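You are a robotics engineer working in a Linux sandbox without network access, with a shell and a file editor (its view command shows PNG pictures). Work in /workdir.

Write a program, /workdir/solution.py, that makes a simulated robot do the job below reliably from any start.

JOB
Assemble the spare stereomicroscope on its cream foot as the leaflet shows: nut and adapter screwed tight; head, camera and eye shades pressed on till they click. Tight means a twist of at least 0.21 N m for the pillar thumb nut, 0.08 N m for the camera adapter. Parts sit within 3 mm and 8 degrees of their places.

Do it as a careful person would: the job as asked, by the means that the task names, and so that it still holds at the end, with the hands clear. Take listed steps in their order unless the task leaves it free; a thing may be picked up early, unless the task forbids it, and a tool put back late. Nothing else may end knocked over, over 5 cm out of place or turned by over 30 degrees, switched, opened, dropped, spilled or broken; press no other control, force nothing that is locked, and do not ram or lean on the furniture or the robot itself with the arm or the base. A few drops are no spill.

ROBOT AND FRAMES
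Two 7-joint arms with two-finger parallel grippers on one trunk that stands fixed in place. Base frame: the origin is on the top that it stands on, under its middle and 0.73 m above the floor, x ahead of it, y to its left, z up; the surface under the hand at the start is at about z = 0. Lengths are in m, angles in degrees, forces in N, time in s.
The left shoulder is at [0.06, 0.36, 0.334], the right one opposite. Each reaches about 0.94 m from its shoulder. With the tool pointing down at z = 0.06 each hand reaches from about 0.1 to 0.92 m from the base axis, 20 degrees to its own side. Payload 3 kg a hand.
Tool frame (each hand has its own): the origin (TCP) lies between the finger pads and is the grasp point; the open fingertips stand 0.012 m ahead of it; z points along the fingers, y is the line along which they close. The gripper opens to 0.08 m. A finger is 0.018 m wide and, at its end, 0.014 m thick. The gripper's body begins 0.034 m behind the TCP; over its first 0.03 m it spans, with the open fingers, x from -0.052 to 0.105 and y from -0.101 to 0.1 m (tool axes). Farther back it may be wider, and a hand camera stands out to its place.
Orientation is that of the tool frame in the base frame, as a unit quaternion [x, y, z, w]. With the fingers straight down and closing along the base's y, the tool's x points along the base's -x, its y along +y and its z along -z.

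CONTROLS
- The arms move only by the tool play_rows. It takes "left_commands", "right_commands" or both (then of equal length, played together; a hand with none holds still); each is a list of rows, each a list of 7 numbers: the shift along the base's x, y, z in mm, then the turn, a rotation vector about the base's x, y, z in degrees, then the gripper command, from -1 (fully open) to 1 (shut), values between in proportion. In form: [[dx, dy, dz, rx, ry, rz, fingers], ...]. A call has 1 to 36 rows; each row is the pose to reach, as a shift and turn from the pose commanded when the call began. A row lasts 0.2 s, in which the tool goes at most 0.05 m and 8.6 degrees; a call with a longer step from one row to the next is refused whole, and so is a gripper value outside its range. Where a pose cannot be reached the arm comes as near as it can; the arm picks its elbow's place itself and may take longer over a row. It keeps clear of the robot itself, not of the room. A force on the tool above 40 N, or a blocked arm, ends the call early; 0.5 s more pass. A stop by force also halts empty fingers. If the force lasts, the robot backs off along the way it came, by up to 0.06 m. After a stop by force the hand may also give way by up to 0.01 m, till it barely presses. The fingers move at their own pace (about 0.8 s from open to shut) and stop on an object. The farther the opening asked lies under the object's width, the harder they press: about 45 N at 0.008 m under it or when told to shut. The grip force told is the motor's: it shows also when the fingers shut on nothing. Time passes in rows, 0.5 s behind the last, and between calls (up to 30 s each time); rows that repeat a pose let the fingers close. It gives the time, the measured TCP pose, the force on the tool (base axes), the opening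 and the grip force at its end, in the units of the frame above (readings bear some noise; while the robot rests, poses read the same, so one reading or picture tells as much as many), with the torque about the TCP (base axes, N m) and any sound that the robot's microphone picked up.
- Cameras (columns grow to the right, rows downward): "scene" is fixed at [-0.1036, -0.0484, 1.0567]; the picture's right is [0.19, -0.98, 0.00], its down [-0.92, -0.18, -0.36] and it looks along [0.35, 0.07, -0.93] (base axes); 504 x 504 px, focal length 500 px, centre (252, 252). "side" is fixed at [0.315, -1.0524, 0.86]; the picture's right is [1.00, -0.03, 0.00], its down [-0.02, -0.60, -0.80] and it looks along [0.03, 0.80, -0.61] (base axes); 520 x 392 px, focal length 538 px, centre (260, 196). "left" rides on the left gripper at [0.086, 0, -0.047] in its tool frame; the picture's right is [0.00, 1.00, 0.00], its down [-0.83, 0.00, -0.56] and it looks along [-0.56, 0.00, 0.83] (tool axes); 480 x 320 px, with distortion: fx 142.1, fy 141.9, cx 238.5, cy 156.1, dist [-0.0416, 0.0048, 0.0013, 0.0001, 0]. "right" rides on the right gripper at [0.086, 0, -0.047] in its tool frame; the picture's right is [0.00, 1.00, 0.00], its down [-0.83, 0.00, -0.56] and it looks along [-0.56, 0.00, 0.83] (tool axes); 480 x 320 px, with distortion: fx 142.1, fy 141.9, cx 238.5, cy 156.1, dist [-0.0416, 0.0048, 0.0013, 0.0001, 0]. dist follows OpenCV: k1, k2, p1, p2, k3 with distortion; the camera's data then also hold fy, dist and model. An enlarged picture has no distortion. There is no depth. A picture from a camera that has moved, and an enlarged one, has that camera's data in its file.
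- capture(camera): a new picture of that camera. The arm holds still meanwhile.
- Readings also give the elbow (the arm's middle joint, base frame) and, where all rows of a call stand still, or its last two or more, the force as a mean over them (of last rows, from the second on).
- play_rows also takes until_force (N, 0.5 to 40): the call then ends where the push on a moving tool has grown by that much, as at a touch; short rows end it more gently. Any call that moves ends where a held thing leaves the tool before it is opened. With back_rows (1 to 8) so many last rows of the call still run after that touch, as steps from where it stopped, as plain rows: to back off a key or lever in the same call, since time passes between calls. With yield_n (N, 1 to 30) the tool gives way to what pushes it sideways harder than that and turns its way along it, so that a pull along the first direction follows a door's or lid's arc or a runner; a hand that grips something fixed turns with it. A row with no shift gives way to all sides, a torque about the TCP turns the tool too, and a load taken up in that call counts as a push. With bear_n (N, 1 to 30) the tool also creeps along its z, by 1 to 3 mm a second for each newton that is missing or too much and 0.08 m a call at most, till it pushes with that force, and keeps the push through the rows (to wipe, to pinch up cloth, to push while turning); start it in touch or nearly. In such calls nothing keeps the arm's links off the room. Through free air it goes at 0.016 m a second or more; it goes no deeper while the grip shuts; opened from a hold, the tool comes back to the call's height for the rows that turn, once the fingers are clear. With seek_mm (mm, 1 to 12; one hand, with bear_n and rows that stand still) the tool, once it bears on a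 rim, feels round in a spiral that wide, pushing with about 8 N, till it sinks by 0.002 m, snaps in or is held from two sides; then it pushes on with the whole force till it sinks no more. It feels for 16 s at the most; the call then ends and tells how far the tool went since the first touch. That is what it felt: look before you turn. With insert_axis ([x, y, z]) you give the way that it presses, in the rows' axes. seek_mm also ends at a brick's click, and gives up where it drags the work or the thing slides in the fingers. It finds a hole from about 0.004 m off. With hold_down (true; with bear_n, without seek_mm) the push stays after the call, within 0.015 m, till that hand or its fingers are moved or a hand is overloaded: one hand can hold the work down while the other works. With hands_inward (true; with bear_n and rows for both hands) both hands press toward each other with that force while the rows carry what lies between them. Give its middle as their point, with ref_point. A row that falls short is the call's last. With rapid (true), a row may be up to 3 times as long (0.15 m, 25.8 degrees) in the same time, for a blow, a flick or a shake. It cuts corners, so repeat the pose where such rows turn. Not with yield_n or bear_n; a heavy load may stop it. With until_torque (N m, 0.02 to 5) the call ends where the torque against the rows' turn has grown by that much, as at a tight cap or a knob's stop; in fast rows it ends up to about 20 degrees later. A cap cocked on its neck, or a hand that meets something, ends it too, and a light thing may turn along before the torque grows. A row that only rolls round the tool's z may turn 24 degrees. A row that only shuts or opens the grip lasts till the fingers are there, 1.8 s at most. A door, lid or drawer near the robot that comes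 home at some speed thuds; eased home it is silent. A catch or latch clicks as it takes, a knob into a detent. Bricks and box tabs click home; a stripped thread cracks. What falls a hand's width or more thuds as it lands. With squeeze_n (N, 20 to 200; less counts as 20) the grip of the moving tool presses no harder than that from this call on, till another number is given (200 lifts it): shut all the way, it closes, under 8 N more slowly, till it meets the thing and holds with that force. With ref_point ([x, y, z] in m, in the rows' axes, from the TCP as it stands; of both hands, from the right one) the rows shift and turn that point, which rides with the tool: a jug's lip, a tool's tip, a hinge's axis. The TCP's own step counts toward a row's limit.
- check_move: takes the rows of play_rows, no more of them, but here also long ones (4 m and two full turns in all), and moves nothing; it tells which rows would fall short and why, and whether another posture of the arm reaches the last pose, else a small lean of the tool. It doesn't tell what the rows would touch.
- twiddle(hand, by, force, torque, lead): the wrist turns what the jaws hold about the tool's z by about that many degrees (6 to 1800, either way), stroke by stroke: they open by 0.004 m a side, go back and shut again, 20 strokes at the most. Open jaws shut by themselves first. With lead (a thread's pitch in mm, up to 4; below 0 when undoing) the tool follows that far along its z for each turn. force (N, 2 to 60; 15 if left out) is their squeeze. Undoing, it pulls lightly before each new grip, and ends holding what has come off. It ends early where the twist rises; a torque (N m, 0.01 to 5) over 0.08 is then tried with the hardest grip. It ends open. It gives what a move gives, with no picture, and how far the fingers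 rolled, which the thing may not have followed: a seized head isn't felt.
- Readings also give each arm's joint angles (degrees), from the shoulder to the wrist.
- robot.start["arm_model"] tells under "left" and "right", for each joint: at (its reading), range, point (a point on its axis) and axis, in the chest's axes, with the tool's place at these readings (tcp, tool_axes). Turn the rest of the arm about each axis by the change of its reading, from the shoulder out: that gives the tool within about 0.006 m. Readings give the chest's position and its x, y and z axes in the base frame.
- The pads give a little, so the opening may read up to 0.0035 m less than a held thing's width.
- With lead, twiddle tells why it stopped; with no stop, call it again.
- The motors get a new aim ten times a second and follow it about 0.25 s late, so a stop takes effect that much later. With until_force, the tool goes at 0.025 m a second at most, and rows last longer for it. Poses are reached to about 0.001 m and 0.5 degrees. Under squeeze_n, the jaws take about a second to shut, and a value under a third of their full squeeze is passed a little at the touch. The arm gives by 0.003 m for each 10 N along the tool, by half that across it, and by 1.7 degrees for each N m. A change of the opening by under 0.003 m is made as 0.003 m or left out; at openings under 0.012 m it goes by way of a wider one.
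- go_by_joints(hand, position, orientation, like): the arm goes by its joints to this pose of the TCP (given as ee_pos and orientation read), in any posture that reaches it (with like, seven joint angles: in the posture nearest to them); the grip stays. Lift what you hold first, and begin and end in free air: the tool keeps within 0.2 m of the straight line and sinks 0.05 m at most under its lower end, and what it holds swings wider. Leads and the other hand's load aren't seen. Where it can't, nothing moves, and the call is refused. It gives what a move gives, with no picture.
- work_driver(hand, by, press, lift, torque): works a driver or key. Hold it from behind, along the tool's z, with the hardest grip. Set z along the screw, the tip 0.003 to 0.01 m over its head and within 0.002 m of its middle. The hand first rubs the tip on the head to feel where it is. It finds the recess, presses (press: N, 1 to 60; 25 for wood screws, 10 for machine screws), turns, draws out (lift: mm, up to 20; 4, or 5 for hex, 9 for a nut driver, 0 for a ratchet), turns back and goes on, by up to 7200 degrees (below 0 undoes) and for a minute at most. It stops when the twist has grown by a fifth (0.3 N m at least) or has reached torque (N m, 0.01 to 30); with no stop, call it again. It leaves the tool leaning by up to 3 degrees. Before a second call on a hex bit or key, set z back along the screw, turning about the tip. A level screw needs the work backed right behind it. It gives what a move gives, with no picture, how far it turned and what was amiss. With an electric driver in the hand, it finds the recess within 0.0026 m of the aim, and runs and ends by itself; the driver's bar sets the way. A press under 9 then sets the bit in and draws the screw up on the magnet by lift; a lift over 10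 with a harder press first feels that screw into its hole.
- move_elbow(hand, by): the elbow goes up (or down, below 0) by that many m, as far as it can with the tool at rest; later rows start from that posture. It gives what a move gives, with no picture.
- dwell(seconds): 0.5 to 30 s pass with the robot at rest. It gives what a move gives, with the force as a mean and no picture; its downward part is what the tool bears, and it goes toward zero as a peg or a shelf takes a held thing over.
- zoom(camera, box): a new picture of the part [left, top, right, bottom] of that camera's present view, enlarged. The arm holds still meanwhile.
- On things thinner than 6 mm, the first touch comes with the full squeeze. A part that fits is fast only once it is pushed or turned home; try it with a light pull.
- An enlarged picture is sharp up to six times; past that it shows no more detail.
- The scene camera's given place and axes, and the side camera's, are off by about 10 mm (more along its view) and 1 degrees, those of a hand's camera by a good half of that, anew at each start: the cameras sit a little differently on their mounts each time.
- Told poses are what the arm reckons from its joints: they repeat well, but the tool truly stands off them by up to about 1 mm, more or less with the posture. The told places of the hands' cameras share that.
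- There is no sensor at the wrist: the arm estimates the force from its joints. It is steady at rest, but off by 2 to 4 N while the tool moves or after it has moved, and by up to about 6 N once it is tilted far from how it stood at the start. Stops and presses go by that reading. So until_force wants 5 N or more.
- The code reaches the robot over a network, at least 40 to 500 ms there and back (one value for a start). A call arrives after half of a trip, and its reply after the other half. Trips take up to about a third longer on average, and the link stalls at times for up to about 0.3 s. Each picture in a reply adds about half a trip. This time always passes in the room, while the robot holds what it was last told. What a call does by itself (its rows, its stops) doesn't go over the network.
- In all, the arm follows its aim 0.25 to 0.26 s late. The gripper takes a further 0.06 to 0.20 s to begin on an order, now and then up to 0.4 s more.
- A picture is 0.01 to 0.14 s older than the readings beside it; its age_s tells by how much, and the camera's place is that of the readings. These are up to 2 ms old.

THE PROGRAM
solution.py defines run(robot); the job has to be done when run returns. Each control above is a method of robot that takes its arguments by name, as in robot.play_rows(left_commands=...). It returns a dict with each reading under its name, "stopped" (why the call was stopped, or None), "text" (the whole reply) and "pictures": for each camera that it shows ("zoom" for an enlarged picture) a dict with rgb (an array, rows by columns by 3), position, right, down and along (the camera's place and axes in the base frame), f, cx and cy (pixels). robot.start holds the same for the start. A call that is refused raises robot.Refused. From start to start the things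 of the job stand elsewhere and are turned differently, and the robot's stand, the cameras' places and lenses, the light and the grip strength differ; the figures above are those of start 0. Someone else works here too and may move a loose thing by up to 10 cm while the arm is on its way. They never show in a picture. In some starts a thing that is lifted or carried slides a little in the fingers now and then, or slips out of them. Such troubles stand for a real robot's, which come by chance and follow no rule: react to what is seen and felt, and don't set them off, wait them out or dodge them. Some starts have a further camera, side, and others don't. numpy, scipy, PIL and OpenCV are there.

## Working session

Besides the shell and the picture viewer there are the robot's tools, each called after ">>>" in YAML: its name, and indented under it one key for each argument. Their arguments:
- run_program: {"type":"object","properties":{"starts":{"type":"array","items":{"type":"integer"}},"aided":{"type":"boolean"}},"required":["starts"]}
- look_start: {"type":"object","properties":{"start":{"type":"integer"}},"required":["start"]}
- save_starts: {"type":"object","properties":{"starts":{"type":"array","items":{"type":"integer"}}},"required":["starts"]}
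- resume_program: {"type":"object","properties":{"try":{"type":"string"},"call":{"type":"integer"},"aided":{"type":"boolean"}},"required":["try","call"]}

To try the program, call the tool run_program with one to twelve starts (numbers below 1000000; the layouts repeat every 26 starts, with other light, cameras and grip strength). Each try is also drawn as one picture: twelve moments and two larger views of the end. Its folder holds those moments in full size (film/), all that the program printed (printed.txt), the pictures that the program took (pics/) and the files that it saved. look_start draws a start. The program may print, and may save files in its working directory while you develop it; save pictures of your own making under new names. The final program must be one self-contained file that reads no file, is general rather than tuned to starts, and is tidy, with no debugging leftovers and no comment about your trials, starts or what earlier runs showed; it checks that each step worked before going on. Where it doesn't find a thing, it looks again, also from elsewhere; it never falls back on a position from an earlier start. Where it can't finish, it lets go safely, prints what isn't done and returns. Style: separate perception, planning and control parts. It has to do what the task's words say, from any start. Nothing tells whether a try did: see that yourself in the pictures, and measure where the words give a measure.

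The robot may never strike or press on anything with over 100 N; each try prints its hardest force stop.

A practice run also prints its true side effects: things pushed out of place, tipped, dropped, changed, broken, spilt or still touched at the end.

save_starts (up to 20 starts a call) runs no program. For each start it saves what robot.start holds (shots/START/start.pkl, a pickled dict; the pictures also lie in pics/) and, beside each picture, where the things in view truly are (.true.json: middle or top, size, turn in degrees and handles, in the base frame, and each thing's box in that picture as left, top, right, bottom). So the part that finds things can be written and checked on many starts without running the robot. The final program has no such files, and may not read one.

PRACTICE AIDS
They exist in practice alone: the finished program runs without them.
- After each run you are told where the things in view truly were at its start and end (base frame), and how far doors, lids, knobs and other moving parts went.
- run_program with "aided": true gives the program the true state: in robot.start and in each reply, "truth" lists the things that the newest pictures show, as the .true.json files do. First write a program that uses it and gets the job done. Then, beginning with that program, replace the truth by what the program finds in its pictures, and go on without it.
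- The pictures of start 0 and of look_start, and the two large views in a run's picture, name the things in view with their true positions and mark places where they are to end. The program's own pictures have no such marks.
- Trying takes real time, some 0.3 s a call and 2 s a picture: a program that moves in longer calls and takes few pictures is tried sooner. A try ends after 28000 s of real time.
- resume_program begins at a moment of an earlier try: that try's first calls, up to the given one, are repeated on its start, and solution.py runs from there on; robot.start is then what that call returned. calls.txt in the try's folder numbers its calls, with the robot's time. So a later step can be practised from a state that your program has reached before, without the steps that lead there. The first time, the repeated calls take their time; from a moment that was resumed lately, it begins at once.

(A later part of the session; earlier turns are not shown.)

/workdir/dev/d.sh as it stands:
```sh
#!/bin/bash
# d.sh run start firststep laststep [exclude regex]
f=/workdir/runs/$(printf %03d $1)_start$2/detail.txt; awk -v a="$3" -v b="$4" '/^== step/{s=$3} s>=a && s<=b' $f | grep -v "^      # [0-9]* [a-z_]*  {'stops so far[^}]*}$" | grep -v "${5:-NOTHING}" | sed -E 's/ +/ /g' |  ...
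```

>>> run_program:
  starts: [37,38,39,40,41,42,46,47]

```text
start 37: the program ran to its end; ended at 2850 s after 1330 calls; force stops 0; side effects: none; picture: runs/080_start37/film.png
truly, at the start (base frame, m): microscope foot middle [0.327, -0.059, 0.076], turned -93.0 degrees; stage disc middle [0.293, 0.185, 0.005], turned -147.0 degrees; stage clip middle [0.095, 0.163, 0.009], turned -99.0 degrees; stage clip middle [0.351, 0.311, 0.009], turned -65.0 degrees; stop collar middle [0.189, 0.253, 0.012], turned -15.0 degrees; focus arm middle [0.46, 0.356, 0.024], turned -157.0 degrees; blue focus wheel middle [0.084, 0.099, 0.01], turned 83.0 degrees; blue focus wheel middle [0.437, 0.243, 0.01], turned 4.0 degrees; yellow-banded light ring middle [0.21, 0.085, 0.018], turned 127.0 degrees; zoom objective middle [0.217, -0.365, 0.044], turned -124.0 degrees; ribbed zoom ring middle [0.367, -0.22, 0.01], turned -117.0 degrees; eyepiece middle [0.189, -0.088, 0.025], turned 18.0 degrees; eyepiece middle [0.384, 0.12, 0.025], turned -121.0 degrees; pillar thumb nut middle [0.37, 0.236, 0.01], turned -170.0 degrees; binocular head middle [0.453, -0.348, 0.035], turned 78.0 degrees; camera adapter middle [0.276, -0.221, 0.015], turned 86.0 degrees
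truly, at the end (base frame, m): microscope foot middle [0.328, -0.058, 0.076], turned -92.0 degrees; stage disc middle [0.301, -0.056, 0.021], turned -6.0 degrees; stage clip middle [0.31, -0.021, 0.029], turned -93.0 degrees; stage clip middle [0.308, -0.093, 0.029], turned 86.0 degrees; stop collar middle [0.384, -0.06, 0.078], turned 88.0 degrees; focus arm middle [0.337, -0.058, 0.114], turned -92.0 degrees; blue focus wheel middle [0.014, 0.257, 0.018], turned -119.0 degrees; blue focus wheel middle [0.383, -0.092, 0.116], turned -2.0 degrees; yellow-banded light ring middle [0.21, 0.085, 0.018], turned 127.0 degrees; zoom objective middle [0.217, -0.365, 0.044], turned -124.0 degrees; ribbed zoom ring middle [0.367, -0.22, 0.01], turned -117.0 degrees; eyepiece middle [0.189, -0.088, 0.025], turned 18.0 degrees; eyepiece middle [0.384, 0.12, 0.025], turned -121.0 degrees; pillar thumb nut middle [0.385, -0.06, 0.147], turned 17.0 degrees; binocular head middle [0.453, -0.348, 0.035], turned 78.0 degrees; camera adapter middle [0.276, -0.221, 0.015], turned 86.0 degrees
focus wheel: the right arm was held up: stopped in row 32 (right hand): the held thing left the tool; the commanded pose is now the measured one
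focus wheel: the focus wheel is not to be seen on its seat
focus wheel: the focus wheel is not to be seen on its seat
focus wheel: no hand can take the focus wheel where it lies
focus wheel: the focus wheel is not to be seen on its seat
focus wheel: the focus wheel is not to be seen on its seat
focus wheel: no hand can take the focus wheel where it lies
focus wheel: the focus wheel is not to be seen on its seat
focus wheel: the focus wheel is not to be seen on its seat
focus wheel: no hand can take the focus wheel where it lies
focus wheel: the focus wheel is not to be seen on its seat
focus wheel: the focus wheel is not to be seen on its seat
Stopped: the focus wheel could not be fitted. Not fitted: focus wheel, light ring, zoom objective, zoom ring, binocular head, camera adapter, camera, eyepiece, eyepiece, eye shade, eye shade.
calls 1330 t 2849.6 cpu 584

start 38: the program ran to its end; ended at 2243 s after 1098 calls; force stops 1, the hardest at 40 N; side effects: none; picture: runs/080_start38/film.png
truly, at the start (base frame, m): microscope foot middle [0.373, 0.128, 0.076], turned -84.0 degrees; stage disc middle [0.353, 0.466, 0.005], turned -74.0 degrees; stage clip middle [0.236, 0.163, 0.009], turned 111.0 degrees; stage clip middle [0.086, 0.138, 0.009], turned -149.0 degrees; stop collar middle [0.275, 0.592, 0.012], turned -9.0 degrees; focus arm middle [0.382, 0.363, 0.024], turned 82.0 degrees; blue focus wheel middle [0.349, 0.257, 0.01], turned -124.0 degrees; blue focus wheel middle [0.432, 0.464, 0.01], turned 129.0 degrees; yellow-banded light ring middle [0.157, 0.067, 0.018], turned -20.0 degrees; zoom objective middle [0.262, -0.012, 0.044], turned -12.0 degrees; ribbed zoom ring middle [0.352, -0.276, 0.01], turned 122.0 degrees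; eyepiece middle [0.497, -0.183, 0.025], turned -65.0 degrees; eyepiece middle [0.267, -0.151, 0.025], turned -55.0 degrees; pillar thumb nut middle [0.162, 0.223, 0.01], turned 6.0 degrees; binocular head middle [0.396, -0.031, 0.035], turned 22.0 degrees; camera adapter middle [0.546, -0.25, 0.015], turned -156.0 degrees
truly, at the end (base frame, m): microscope foot middle [0.374, 0.128, 0.076], turned -84.0 degrees; stage disc middle [0.347, 0.126, 0.021], turned 112.0 degrees; stage clip middle [0.358, 0.091, 0.029], turned 96.0 degrees; stage clip middle [0.351, 0.162, 0.029], turned -84.0 degrees; stop collar middle [0.431, 0.134, 0.078], turned -85.0 degrees; focus arm middle [0.383, 0.13, 0.114], turned -85.0 degrees; blue focus wheel middle [0.428, 0.166, 0.116], turned 5.0 degrees; blue focus wheel middle [0.433, 0.102, 0.116], turned 5.0 degrees; yellow-banded light ring middle [0.347, 0.127, 0.12], turned 118.0 degrees; zoom objective middle [0.346, 0.127, 0.138], turned 6.0 degrees; ribbed zoom ring middle [0.346, 0.127, 0.158], turned 39.0 degrees; eyepiece middle [0.31, 0.153, 0.236], turned 110.0 degrees; eyepiece middle [0.316, 0.094, 0.236], turned -135.0 degrees; pillar thumb nut middle [0.431, 0.134, 0.147], turned -102.0 degrees; binocular head middle [0.34, 0.126, 0.203], turned -84.0 degrees; camera adapter middle [0.359, 0.129, 0.229], turned 172.0 degrees
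zoom objective: the left arm was held up: stopped in row 12 (left hand): the held thing left the tool; the commanded pose is now the measured one
zoom objective: the zoom objective stays 9 mm above its seat
zoom objective: the zoom objective stays 9 mm above its seat
eyepiece: the right arm was held up: stopped in row 5 (right hand): the held thing left the tool; the commanded pose is now the measured one
eyepiece: the right arm was held up: stopped in row 7 (right hand): the held thing left the tool; the commanded pose is now the measured one
The microscope is assembled.
calls 1098 t 2242.6 cpu 355

start 39: the program ran to its end; ended at 1640 s after 814 calls; force stops 0; side effects: none; picture: runs/080_start39/film.png
truly, at the start (base frame, m): microscope foot middle [0.339, 0.097, 0.076], turned -89.0 degrees; stage disc middle [0.332, 0.283, 0.005], turned -27.0 degrees; stage clip middle [0.066, 0.238, 0.009], turned 139.0 degrees; stage clip middle [0.284, 0.383, 0.009], turned 48.0 degrees; stop collar middle [0.119, 0.143, 0.012], turned 137.0 degrees; focus arm middle [0.449, 0.44, 0.024], turned 16.0 degrees; blue focus wheel middle [0.295, 0.529, 0.01], turned 161.0 degrees; blue focus wheel middle [0.208, 0.35, 0.01], turned -8.0 degrees; yellow-banded light ring middle [0.136, 0.007, 0.018], turned -85.0 degrees; zoom objective middle [0.168, -0.122, 0.044], turned -77.0 degrees; ribbed zoom ring middle [0.185, -0.21, 0.01], turned -90.0 degrees; eyepiece middle [0.099, -0.059, 0.025], turned -166.0 degrees; eyepiece middle [0.252, -0.216, 0.025], turned -17.0 degrees; pillar thumb nut middle [0.214, 0.01, 0.01], turned 165.0 degrees; binocular head middle [0.317, -0.051, 0.035], turned -53.0 degrees; camera adapter middle [0.33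, -0.276, 0.015], turned 70.0 degrees
truly, at the end (base frame, m): microscope foot middle [0.339, 0.098, 0.076], turned -89.0 degrees; stage disc middle [0.312, 0.097, 0.021], turned 109.0 degrees; stage clip middle [0.32, 0.133, 0.029], turned -90.0 degrees; stage clip middle [0.321, 0.061, 0.029], turned 91.0 degrees; stop collar middle [0.396, 0.099, 0.078], turned 91.0 degrees; focus arm middle [0.348, 0.098, 0.114], turned -89.0 degrees; blue focus wheel middle [0.397, 0.067, 0.116], turned 1.0 degrees; blue focus wheel middle [0.396, 0.131, 0.116], turned -179.0 degrees; yellow-banded light ring middle [0.312, 0.097, 0.12], turned 45.0 degrees; zoom objective middle [0.311, 0.097, 0.138], turned 179.0 degrees; ribbed zoom ring middle [0.312, 0.097, 0.158], turned -103.0 degrees; eyepiece middle [0.277, 0.126, 0.236], turned -115.0 degrees; eyepiece middle [0.279, 0.066, 0.236], turned -20.0 degrees; pillar thumb nut middle [0.396, 0.099, 0.147], turned 9.0 degrees; binocular head middle [0.305, 0.096, 0.203], turned -89.0 degrees; camera adapter middle [0.324, 0.097, 0.229], turned -148.0 degrees
The microscope is assembled.
calls 814 t 1639.8 cpu 186

start 40: the program ran to its end; ended at 2725 s after 1400 calls; force stops 0; side effects: none; picture: runs/080_start40/film.png
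truly, at the start (base frame, m): microscope foot middle [0.318, 0.204, 0.076], turned 88.0 degrees; stage disc middle [0.034, 0.48, 0.005], turned 101.0 degrees; stage clip middle [0.222, 0.368, 0.009], turned 4.0 degrees; stage clip middle [0.144, 0.462, 0.009], turned 64.0 degrees; stop collar middle [0.35, 0.501, 0.012], turned -144.0 degrees; focus arm middle [0.351, 0.379, 0.024], turned 6.0 degrees; blue focus wheel middle [0.313, 0.623, 0.01], turned -160.0 degrees; blue focus wheel middle [0.278, 0.541, 0.01], turned -34.0 degrees; yellow-banded light ring middle [0.151, 0.187, 0.018], turned 118.0 degrees; zoom objective middle [0.29, -0.067, 0.044], turned 51.0 degrees; ribbed zoom ring middle [0.148, -0.154, 0.01], turned 58.0 degrees; eyepiece middle [0.518, -0.189, 0.025], turned -42.0 degrees; eyepiece middle [0.177, 0.089, 0.025], turned -124.0 degrees; pillar thumb nut middle [0.267, 0.415, 0.01], turned -110.0 degrees; binocular head middle [0.332, 0.056, 0.035], turned -117.0 degrees; camera adapter middle [0.498, -0.036, 0.015], turned -49.0 degrees
truly, at the end (base frame, m): microscope foot middle [0.314, 0.208, 0.076], turned 86.0 degrees; stage disc middle [0.342, 0.206, 0.021], turned 10.0 degrees; stage clip middle [0.336, 0.242, 0.029], turned -94.0 degrees; stage clip middle [0.331, 0.17, 0.029], turned 86.0 degrees; stop collar middle [0.257, 0.212, 0.078], turned 86.0 degrees; focus arm middle [0.305, 0.209, 0.114], turned 86.0 degrees; blue focus wheel middle [0.26, 0.244, 0.116], turned -4.0 degrees; blue focus wheel middle [0.255, 0.18, 0.116], turned -4.0 degrees; yellow-banded light ring middle [0.342, 0.206, 0.12], turned -115.0 degrees; zoom objective middle [0.342, 0.206, 0.138], turned 134.0 degrees; ribbed zoom ring middle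 [0.343, 0.206, 0.158], turned -129.0 degrees; eyepiece middle [0.378, 0.233, 0.236], turned 48.0 degrees; eyepiece middle [0.373, 0.173, 0.236], turned -37.0 degrees; pillar thumb nut middle [0.257, 0.212, 0.147], turned 121.0 degrees; binocular head middle [0.349, 0.205, 0.203], turned 85.0 degrees; camera adapter middle [0.33, 0.207, 0.229], turned 174.0 degrees
zoom ring: the left arm was held up: stopped in row 7 (left hand): the held thing left the tool; the commanded pose is now the measured one
binocular head: the right arm was held up: stopped in row 5 (right hand): the held thing left the tool; the commanded pose is now the measured one
eye shade: the left arm was held up: stopped in row 18 (left hand): the held thing left the tool; the commanded pose is now the measured one
eye shade: the right hand has no room for this grip on the eye shade
eye shade: the eye shade is not where it was
eye shade: the eye shade is not where it was
eye shade: no hand can take the eye shade where it lies
The microscope is assembled.
calls 1400 t 2725.4 cpu 530

start 41: the program ran to its end; ended at 1980 s after 886 calls; force stops 0; side effects: none; picture: runs/080_start41/film.png
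truly, at the start (base frame, m): microscope foot middle [0.37, -0.016, 0.076], turned -75.0 degrees; stage disc middle [0.281, 0.186, 0.005], turned -94.0 degrees; stage clip middle [0.334, 0.277, 0.009], turned -178.0 degrees; stage clip middle [0.143, 0.244, 0.009], turned -178.0 degrees; stop collar middle [0.516, 0.296, 0.012], turned 106.0 degrees; focus arm middle [0.44, 0.163, 0.024], turned 4.0 degrees; blue focus wheel middle [0.162, 0.132, 0.01], turned 43.0 degrees; blue focus wheel middle [0.314, 0.369, 0.01], turned 23.0 degrees; yellow-banded light ring middle [0.185, 0.011, 0.018], turned -77.0 degrees; zoom objective middle [0.266, -0.251, 0.044], turned -74.0 degrees; ribbed zoom ring middle [0.159, -0.261, 0.01], turned 23.0 degrees; eyepiece middle [0.446, -0.347, 0.025], turned -33.0 degrees; eyepiece middle [0.318, -0.394, 0.025], turned 16.0 degrees; pillar thumb nut middle [0.351, 0.185, 0.01], turned 175.0 degrees; binocular head middle [0.392, -0.234, 0.035], turned 8.0 degrees; camera adapter middle [0.195, -0.073, 0.015], turned -107.0 degrees
truly, at the end (base frame, m): microscope foot middle [0.37, -0.016, 0.076], turned -75.0 degrees; stage disc middle [0.344, -0.023, 0.021], turned 11.0 degrees; stage clip middle [0.361, -0.056, 0.029], turned 105.0 degrees; stage clip middle [0.343, 0.014, 0.029], turned -74.0 degrees; stop collar middle [0.425, -0.002, 0.078], turned 105.0 degrees; focus arm middle [0.379, -0.014, 0.114], turned -75.0 degrees; blue focus wheel middle [0.434, -0.033, 0.116], turned -165.0 degrees; blue focus wheel middle [0.417, 0.029, 0.116], turned 15.0 degrees; yellow-banded light ring middle [0.344, -0.024, 0.12], turned 61.0 degrees; zoom objective middle [0.344, -0.024, 0.138], turned -30.0 degrees; ribbed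 zoom ring middle [0.345, -0.024, 0.158], turned 145.0 degrees; eyepiece middle [0.319, -0.061, 0.236], turned 74.0 degrees; eyepiece middle [0.304, -0.003, 0.236], turned -70.0 degrees; pillar thumb nut middle [0.425, -0.002, 0.147], turned -80.0 degrees; binocular head middle [0.338, -0.026, 0.203], turned -75.0 degrees; camera adapter middle [0.357, -0.021, 0.229], turned -150.0 degrees
pillar thumb nut: the right arm was held up: stopped in row 7 (right hand): the held thing left the tool; the commanded pose is now the measured one
pillar thumb nut: the left hand has no room for this grip on the pillar thumb nut
The microscope is assembled.
calls 886 t 1980.1 cpu 219

start 42: the program ran to its end; ended at 1661 s after 721 calls; force stops 0; side effects: none; picture: runs/080_start42/film.png
truly, at the start (base frame, m): microscope foot middle [0.311, -0.007, 0.076], turned 91.0 degrees; stage disc middle [0.144, 0.24, 0.005], turned 13.0 degrees; stage clip middle [0.278, 0.25, 0.009], turned 37.0 degrees; stage clip middle [0.357, 0.262, 0.009], turned -109.0 degrees; stop collar middle [0.434, -0.162, 0.012], turned -71.0 degrees; focus arm middle [0.308, 0.164, 0.024], turned -81.0 degrees; blue focus wheel middle [0.523, 0.305, 0.01], turned 177.0 degrees; blue focus wheel middle [0.308, 0.332, 0.01], turned 149.0 degrees; yellow-banded light ring middle [0.18, -0.263, 0.018], turned 172.0 degrees; zoom objective middle [0.119, 0.016, 0.044], turned 58.0 degrees; ribbed zoom ring middle [0.269, -0.356, 0.01], turned -133.0 degrees; eyepiece middle [0.291, -0.266, 0.025], turned 78.0 degrees; eyepiece middle [0.423, -0.244, 0.025], turned -42.0 degrees; pillar thumb nut middle [0.208, 0.355, 0.01], turned -40.0 degrees; binocular head middle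 [0.291, -0.166, 0.035], turned -63.0 degrees; camera adapter middle [0.458, -0.031, 0.015], turned 39.0 degrees
truly, at the end (base frame, m): microscope foot middle [0.311, -0.007, 0.076], turned 91.0 degrees; stage disc middle [0.338, -0.007, 0.021], turned 104.0 degrees; stage clip middle [0.331, -0.042, 0.029], turned 91.0 degrees; stop collar middle [0.254, -0.007, 0.078], turned 91.0 degrees; focus arm middle [0.302, -0.007, 0.114], turned 90.0 degrees; blue focus wheel middle [0.254, 0.025, 0.116], turned -180.0 degrees; blue focus wheel middle [0.254, -0.04, 0.116], turned -180.0 degrees; yellow-banded light ring middle [0.339, -0.007, 0.12], turned 140.0 degrees; zoom objective middle [0.339, -0.007, 0.138], turned -62.0 degrees; ribbed zoom ring middle [0.339, -0.007, 0.158], turned -147.0 degrees; eyepiece middle [0.373, -0.036, 0.236], turned 68.0 degrees; eyepiece middle [0.371, 0.024, 0.236], turned 153.0 degrees; pillar thumb nut middle [0.254, -0.008, 0.147], turned 28.0 degrees; binocular head middle [0.345, -0.007, 0.203], turned 92.0 degrees; camera adapter middle [0.326, -0.007, 0.229], turned -86.0 degrees; red camera module middle [0.326, -0.007, 0.258], turned -47.0 degrees
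The microscope is assembled.
calls 721 t 1661.1 cpu 236

start 46: the program ran to its end; ended at 1836 s after 1003 calls; force stops 1, the hardest at 40 N; side effects: none; picture: runs/080_start46/film.png
truly, at the start (base frame, m): microscope foot middle [0.334, 0.201, 0.076], turned 159.0 degrees; stage disc middle [0.202, 0.032, 0.005], turned -31.0 degrees; stage clip middle [0.204, 0.367, 0.009], turned -24.0 degrees; stage clip middle [0.193, 0.113, 0.009], turned 22.0 degrees; stop collar middle [0.286, 0.478, 0.012], turned 158.0 degrees; focus arm middle [0.38, 0.491, 0.024], turned 176.0 degrees; blue focus wheel middle [0.348, 0.369, 0.01], turned 155.0 degrees; blue focus wheel middle [0.475, 0.483, 0.01], turned 54.0 degrees; yellow-banded light ring middle [0.462, -0.284, 0.018], turned 40.0 degrees; zoom objective middle [0.349, -0.168, 0.044], turned 169.0 degrees; ribbed zoom ring middle [0.623, -0.073, 0.01], turned 95.0 degrees; eyepiece middle [0.292, 0.022, 0.025], turned -7.0 degrees; eyepiece middle [0.387, -0.076, 0.025], turned 60.0 degrees; pillar thumb nut middle [0.125, 0.472, 0.01], turned 114.0 degrees; binocular head middle [0.402, 0.023, 0.035], turned -3.0 degrees; camera adapter middle [0.465, -0.073, 0.015], turned -164.0 degrees
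truly, at the end (base frame, m): microscope foot middle [0.349, 0.185, 0.076], turned 96.0 degrees; stage disc middle [0.376, 0.188, 0.021], turned 80.0 degrees; stage clip middle [0.372, 0.151, 0.029], turned 97.0 degrees; stage clip middle [0.364, 0.223, 0.029], turned -84.0 degrees; stop collar middle [0.292, 0.179, 0.078], turned 96.0 degrees; focus arm middle [0.34, 0.184, 0.114], turned 96.0 degrees; blue focus wheel middle [0.296, 0.147, 0.116], turned 6.0 degrees; blue focus wheel middle [0.289, 0.21, 0.116], turned -174.0 degrees; yellow-banded light ring middle [0.377, 0.188, 0.12], turned -16.0 degrees; zoom objective middle [0.377, 0.188, 0.138], turned 69.0 degrees; ribbed zoom ring middle [0.377, 0.188, 0.158], turned -139.0 degrees; eyepiece middle [0.413, 0.161, 0.236], turned 49.0 degrees; eyepiece middle [0.407, 0.22, 0.236], turned -85.0 degrees; pillar thumb nut middle [0.292, 0.179, 0.147], turned -152.0 degrees; binocular head middle [0.383, 0.188, 0.203], turned 95.0 degrees; camera adapter middle [0.364, 0.186, 0.229], turned 24.0 degrees
The microscope is assembled.
calls 1003 t 1835.7 cpu 236

start 47: the program ran to its end; ended at 1737 s after 896 calls; force stops 0; side effects: none; picture: runs/080_start47/film.png
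truly, at the start (base frame, m): microscope foot middle [0.34, -0.06, 0.076], turned -90.0 degrees; stage disc middle [0.188, 0.367, 0.005], turned 108.0 degrees; stage clip middle [0.271, 0.188, 0.009], turned 11.0 degrees; stage clip middle [0.205, 0.268, 0.009], turned -27.0 degrees; stop collar middle [0.384, 0.197, 0.012], turned -133.0 degrees; focus arm middle [0.435, 0.326, 0.024], turned 17.0 degrees; blue focus wheel middle [0.28, 0.076, 0.01], turned 64.0 degrees; blue focus wheel middle [0.125, 0.056, 0.01], turned 103.0 degrees; yellow-banded light ring middle [0.137, -0.053, 0.018], turned -50.0 degrees; zoom objective middle [0.235, -0.23, 0.044], turned -87.0 degrees; ribbed zoom ring middle [0.152, -0.469, 0.01], turned 87.0 degrees; eyepiece middle [0.483, -0.349, 0.025], turned -52.0 degrees; eyepiece middle [0.361, -0.493, 0.025], turned -128.0 degrees; pillar thumb nut middle [0.341, 0.094, 0.01], turned -175.0 degrees; binocular head middle [0.348, -0.223, 0.035], turned -48.0 degrees; camera adapter middle [0.154, -0.261, 0.015], turned -151.0 degrees
truly, at the end (base frame, m): microscope foot middle [0.34, -0.06, 0.076], turned -90.0 degrees; stage disc middle [0.313, -0.06, 0.021], turned -63.0 degrees; stage clip middle [0.322, -0.096, 0.029], turned 90.0 degrees; stage clip middle [0.321, -0.023, 0.029], turned -90.0 degrees; stop collar middle [0.397, -0.059, 0.078], turned -89.0 degrees; focus arm middle [0.349, -0.059, 0.114], turned -90.0 degrees; blue focus wheel middle [0.397, -0.091, 0.116], turned 0.0 degrees; blue focus wheel middle [0.397, -0.027, 0.116], turned 0.0 degrees; yellow-banded light ring middle [0.313, -0.059, 0.12], turned 91.0 degrees; zoom objective middle [0.312, -0.06, 0.138], turned -43.0 degrees; ribbed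 zoom ring middle [0.313, -0.059, 0.158], turned 41.0 degrees; eyepiece middle [0.279, -0.09, 0.236], turned 112.0 degrees; eyepiece middle [0.279, -0.03, 0.236], turned -55.0 degrees; pillar thumb nut middle [0.397, -0.059, 0.147], turned -17.0 degrees; binocular head middle [0.306, -0.06, 0.203], turned -90.0 degrees; camera adapter middle [0.325, -0.059, 0.229], turned 157.0 degrees
stop collar: the stop collar is not where it was
The microscope is assembled.
calls 896 t 1737.2 cpu 206
```

```bash
cd /workdir && ls runs/080_start37 runs/080_start37/film | head -40; W=180 dev/d.sh 80 37 7 7 | grep -av "^ *#" | head -90
```

```text
runs/080_start37:
calls.txt
detail.txt
exams.pkl
film
film.png
log.pkl
pics
printed.txt
solution.py
state.pkl

runs/080_start37/film:
00_0s.png
01_47s.png
02_122s.png
03_236s.png
04_378s.png
05_742s.png
06_931s.png
07_1279s.png
08_1578s.png
09_1970s.png
10_2703s.png
11_2850s.png
== step 7 focus wheel call 365 t 862.7 foot [326.9 -55.7 -92.2] head 0.0
 pick right [85. 98. 10.] up 1.00 grip [ 0. 0. 18. 0. 30. 0.] cost 3.0 0.7 0.9 [ 58. 15. 21. 135. 29. 48. 41.] [ 68. 47. -1. 91. -40. 101. -159.]
 v85 find_loose focus wheel [-1.3 0.5 -0.1 -0. 0. 0. ] 0.69 
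 v85 bears_out focus wheel [ 0. 0. -0.1 -0. 0. 0. ] 0.7 col 0.61
 v86 find_loose focus wheel [ 0.1 0.1 -0.3 -0.1 0.1 0. ] 0.62 
 v86 bears_out focus wheel [ 0.1 0.1 -0.3 -0. 0.1 -0. ] 0.63 col 0.61
 feel 375 8 free [-0.4 0.4 -1.2 0. -0.1 -0.2] [ 0.1 -0.2 0.3]
 closed 376 36.8 40.3
!! focus wheel: the right arm was held up: stopped in row 32 (right hand): the held thing left the tool; the commanded pose is now the measured one
follow False [326.9 -55.7 0. 0. 0. -92.2]
 ROUTE left False [ 4. -45. -2. 120. -1. 105. 2.] [ 20. -80. 42. 171. 41. 91. -189.]
 ROUTE left True [ 93. -1. -15. 146. 11. 45. -146.] [ 103. -1. -25. 146. 11. 45. -145.]
 EXAM focus wheel [92, 93] NONE [0.05 0. 0. ]
 EXAM focus wheel [94, 95] NONE [0.67 0.36 0. ]
loose 10 [('camera adapter', 276, -220)] missing ['focus wheel'] top [-0.05 -0.62 0.73 0.54] easel [array([499.8, -39.5, 1. ])]
 pick left [385. -25. 116.] up 0.00 grip [ 0. 0. 18. 0. -15. 0.] cost 2.1 0.7 0.7 [ 23. 19. -2. 148. 101. 73. 29.] [ 23. 19. -2. 148. 101. 73. 29.]
 v96 find_fitted focus arm [ 2.3 0.6 0.2 0.1 0.1 -1.7] 0.32 
 v96 find_on_seat focus wheel [-0.2 -0.2 0.2 -0. -0.1 0. ] 0.12 
 v96 bears_out focus wheel [-0. -0. -0.1 0. -0. -0. ] 0.12 col 0.17
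!! focus wheel: the focus wheel is not to be seen on its seat
 ROUTE right True [-2. -3. -3. 98. -1. 97. -5.] [-8. -3. 3. 98. -1. 97. -5.]
follow False [326.9 -55.7 0. 0. 0. -92.2]
 ROUTE right True [-28. -1. 34. 152. 1. 28. 99.] [-43. -1. 48. 152. 1. 28. 99.]
 ROUTE right True [-10. -3. 14. 155. 1. 27. 29.] [ -2. -3. 6. 155. 1. 27. 29.]
 ROUTE right True [ 12. -2. -11. 154. -0. 28. -94.] [ 19. -2. -18. 154. -1. 28. -93.]
 EXAM focus wheel [102, 103, 104] up [ 1. -0. 0.] [ 469. -333. 19.]
 EXAM focus wheel [105, 106, 107] NONE [ 0.5 -0.21 0. ]
 EXAM focus wheel [108, 109] NONE [ 0.73 -0.16 0. ]
loose 10 [('camera adapter', 276, -220)] missing ['focus wheel'] top [-0.05 -0.62 0.73 0.54] easel [array([499.8, -39.5, 1. ])]
 pick right [385. -25. 116.] up 0.00 grip [ 0. 0. 18. 0. 15. 0.] cost 3.0 1.1 1.1 [ 66. 59. 0. 73. -37. 120. -161.] [ 66. 59. 0. 73. -37. 120. -161.]
 v110 find_fitted focus arm [ 0.2 1.5 -0.5 0. 0. -0.2] 0.37 
 v110 find_on_seat focus wheel [ 0. 0.1 0.7 -0.2 -0. -0. ] 0.07 
 v110 bears_out focus wheel [ 0. 0. -0. -0. 0. 0.] 0.07 col 0.21
!! focus wheel: the focus wheel is not to be seen on its seat
follow False [326.9 -55.7 0. 0. 0. -92.2]
 EXAM focus wheel [117] up [ 1. 0. -0.] [ 15. 255. 19.]
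loose 11 [('camera adapter', 276, -220), ('focus wheel', 15, 255)] missing [] top [-0.05 -0.62 0.73 0.54] easel [array([499.8, -39.5, 1. ])]
!! focus wheel: no hand can take the focus wheel where it lies
follow False [326.9 -55.7 0. 0. 0. -92.2]
 ROUTE left False [ 1. -45. -0. 120. -0. 105. 1.] [ 20. -80. 42. 171. 41. 91. -189.]
 EXAM focus wheel [123, 124] NONE [0.65 0.18 0. ]
 ROUTE right True [ 78. -3. 0. 149. 12. 44. -146.] [ 91. -3. -13. 149. 11. 43. -145.]
 EXAM focus wheel [125, 126] NONE [ 0.05 -0.01 0. ]
loose 10 [('camera adapter', 276, -220)] missing ['focus wheel'] top [-0.05 -0.62 0.73 0.54] easel [array([499.8, -39.5, 1. ])]
 pick left [385. -25. 116.] up 0.00 grip [ 0. 0. 18. 0. 45. 0.] cost 3.4 0.6 0.6 [ 18. 20. 6. 136. 64. 67. -99.] [ 18. 20. 6. 136. 64. 67. -99.]
 v127 find_fitted focus arm [-0.5 0.8 -0.1 0. -0. -0. ] 0.49 
 v127 find_on_seat focus wheel [ 0. 0.2 -1.1 0.1 -0.1 0. ] 0.15 
 v127 bears_out focus wheel [ 0. -0.1 0. -0. 0. 0.1] 0.14 col 0.28
!! focus wheel: the focus wheel is not to be seen on its seat
 ROUTE right True [-2. -3. -3. 98. -1. 97. -5.] [-8. -3. 3. 98. -1. 97. -5.]
follow False [326.9 -55.7 0. 0. 0. -92.2]
 ROUTE right True [-24. -1. 29. 152. 1. 28. 99.] [-42. -1. 47. 152. 1. 28. 99.]
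 ROUTE right True [ -8. -3. 13. 155. 1. 27. 29.] [ -2. -3. 6. 155. 1. 27. 29.]
 EXAM focus wheel [133, 134, 135] NONE [ 0.47 -0.34 0. ]
 ROUTE right True [ 8. 2. 7. 129. 1. 45. -10.] [ 19. 2. -4. 129. 1. 44. -11.]
 EXAM focus wheel [136, 137] NONE [ 0.73 -0.16 0. ]
loose 10 [('camera adapter', 276, -220)] missing ['focus wheel'] top [-0.05 -0.62 0.73 0.54] easel [array([499.8, -39.5, 1. ])]
 pick right [385. -25. 116.] up 0.00 grip [ 0. 0. 18. 0. -15. 0.] cost 3.9 0.1 0.1 [ 67. 61. -5. 68. -25. 121. -25.] [ 67. 61. -5. 68. -25. 121. -25.]
 v138 find_fitted focus arm [-0.1 0.8 0.3 -0. 0. -0.8] 0.27 
 v138 find_on_seat focus wheel [ 0.1 0.1 0.5 -0.2 0.1 -0. ] 0.12 
 v138 bears_out focus wheel [ 0. 0.1 0. -0. 0. -0. ] 0.12 col 0.19
!! focus wheel: the focus wheel is not to be seen on its seat
follow False [326.9 -55.7 0. 0. 0. -92.2]
 EXAM focus wheel [145] up [ 1. 0. -0.] [ 16. 255. 19.]
loose 11 [('camera adapter', 276, -220), ('focus wheel', 16, 255)] missing [] top [-0.05 -0.62 0.73 0.54] easel [array([499.8, -39.5, 1. ])]
!! focus wheel: no hand can take the focus wheel where it lies
follow False [326.9 -55.7 0. 0. 0. -92.2]
 ROUTE left False [ 1. -45. -0. 120. -0. 105. 0.] [ 20. -80. 42. 171. 41. 91. -189.]
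 ROUTE right True [ 22. -2. -9. 133. -2. 44. 15.] [ 30. -2. -17. 133. -3. 44. 15.]
 EXAM focus wheel [151, 152] NONE [ 0.72 -0.25 0. ]
 ROUTE right True [ 81. -2. -2. 148. 12. 44. -146.] [ 97. -2. -19. 148. 11. 44. -145.]
 EXAM focus wheel [153, 154] NONE [ 0.05 -0. 0. ]
loose 10 [('camera adapter', 276, -220)] missing ['focus wheel'] top [-0.05 -0.62 0.73 0.54] easel [array([499.8, -39.5, 1. ])]
 pick left [385. -25. 116.] up 0.00 grip [ 0. 0. 18. 0. 45. 0.] cost 6.4 0.6 0.6 [ 18. 20. 6. 136. 64. 67. -99.] [ 18. 20. 6. 136. 64. 67. -99.]
 v155 find_fitted focus arm [-0.5 0.9 -0.3 0.1 -0. 0.4] 0.44 
 v155 find_on_seat focus wheel [-0.1 -0.1 0.6 -0. -0.1 -0. ] 0.16 
 v155 bears_out focus wheel [ 0.1 -0. 0. -0. 0. 0.1] 0.17 col 0.28
!! focus wheel: the focus wheel is not to be seen on its seat
 ROUTE left True [ 22. -7. 9. 103. 9. 98. 31.] [ 28. -7. 3. 103. 9. 98. 31.]
 ROUTE right True [-0. -3. -4. 98. -1. 97. -5.] [-8. -3. 3. 98. -1. 97. -5.]
follow False [326.9 -55.7 0. 0. 0. -92.2]
 ROUTE right True [-35. -0. 40. 152. 0. 28. 99.] [-47. -1. 52. 152. 1. 28. 99.]
 ROUTE right True [-14. -3. 18. 155. 1. 27. 28.] [ -1. -3. 6. 155. 1. 27. 29.]
 ROUTE right True [ 8. -2. -6. 154. -1. 28. -93.] [ 20. -2. -19. 154. -1. 28. -93.]
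 EXAM focus wheel [161, 162, 163] NONE [ 0.48 -0.34 0. ]
 ROUTE right True [ 8. 2. 7. 129. 1. 44. -11.] [ 20. 1. -5. 129. 1. 44. -11.]
 EXAM focus wheel [164, 165] NONE [ 0.72 -0.16 0. ]
loose 10 [('camera adapter', 276, -220)] missing ['focus wheel'] top [-0.05 -0.62 0.73 0.54] easel [array([499.8, -39.5, 1. ])]
 pick right [385. -25. 116.] up 0.00 grip [ 0. 0. 18. 0. 15. 0.] cost 6.0 1.1 1.1 [ 66. 59. 0. 73. -37. 120. -161.] [ 66. 59. 0. 73. -37. 120. -161.]
 v166 find_fitted focus arm [ 0.3 1.6 -0.5 0. -0. -0.7] 0.41 
```

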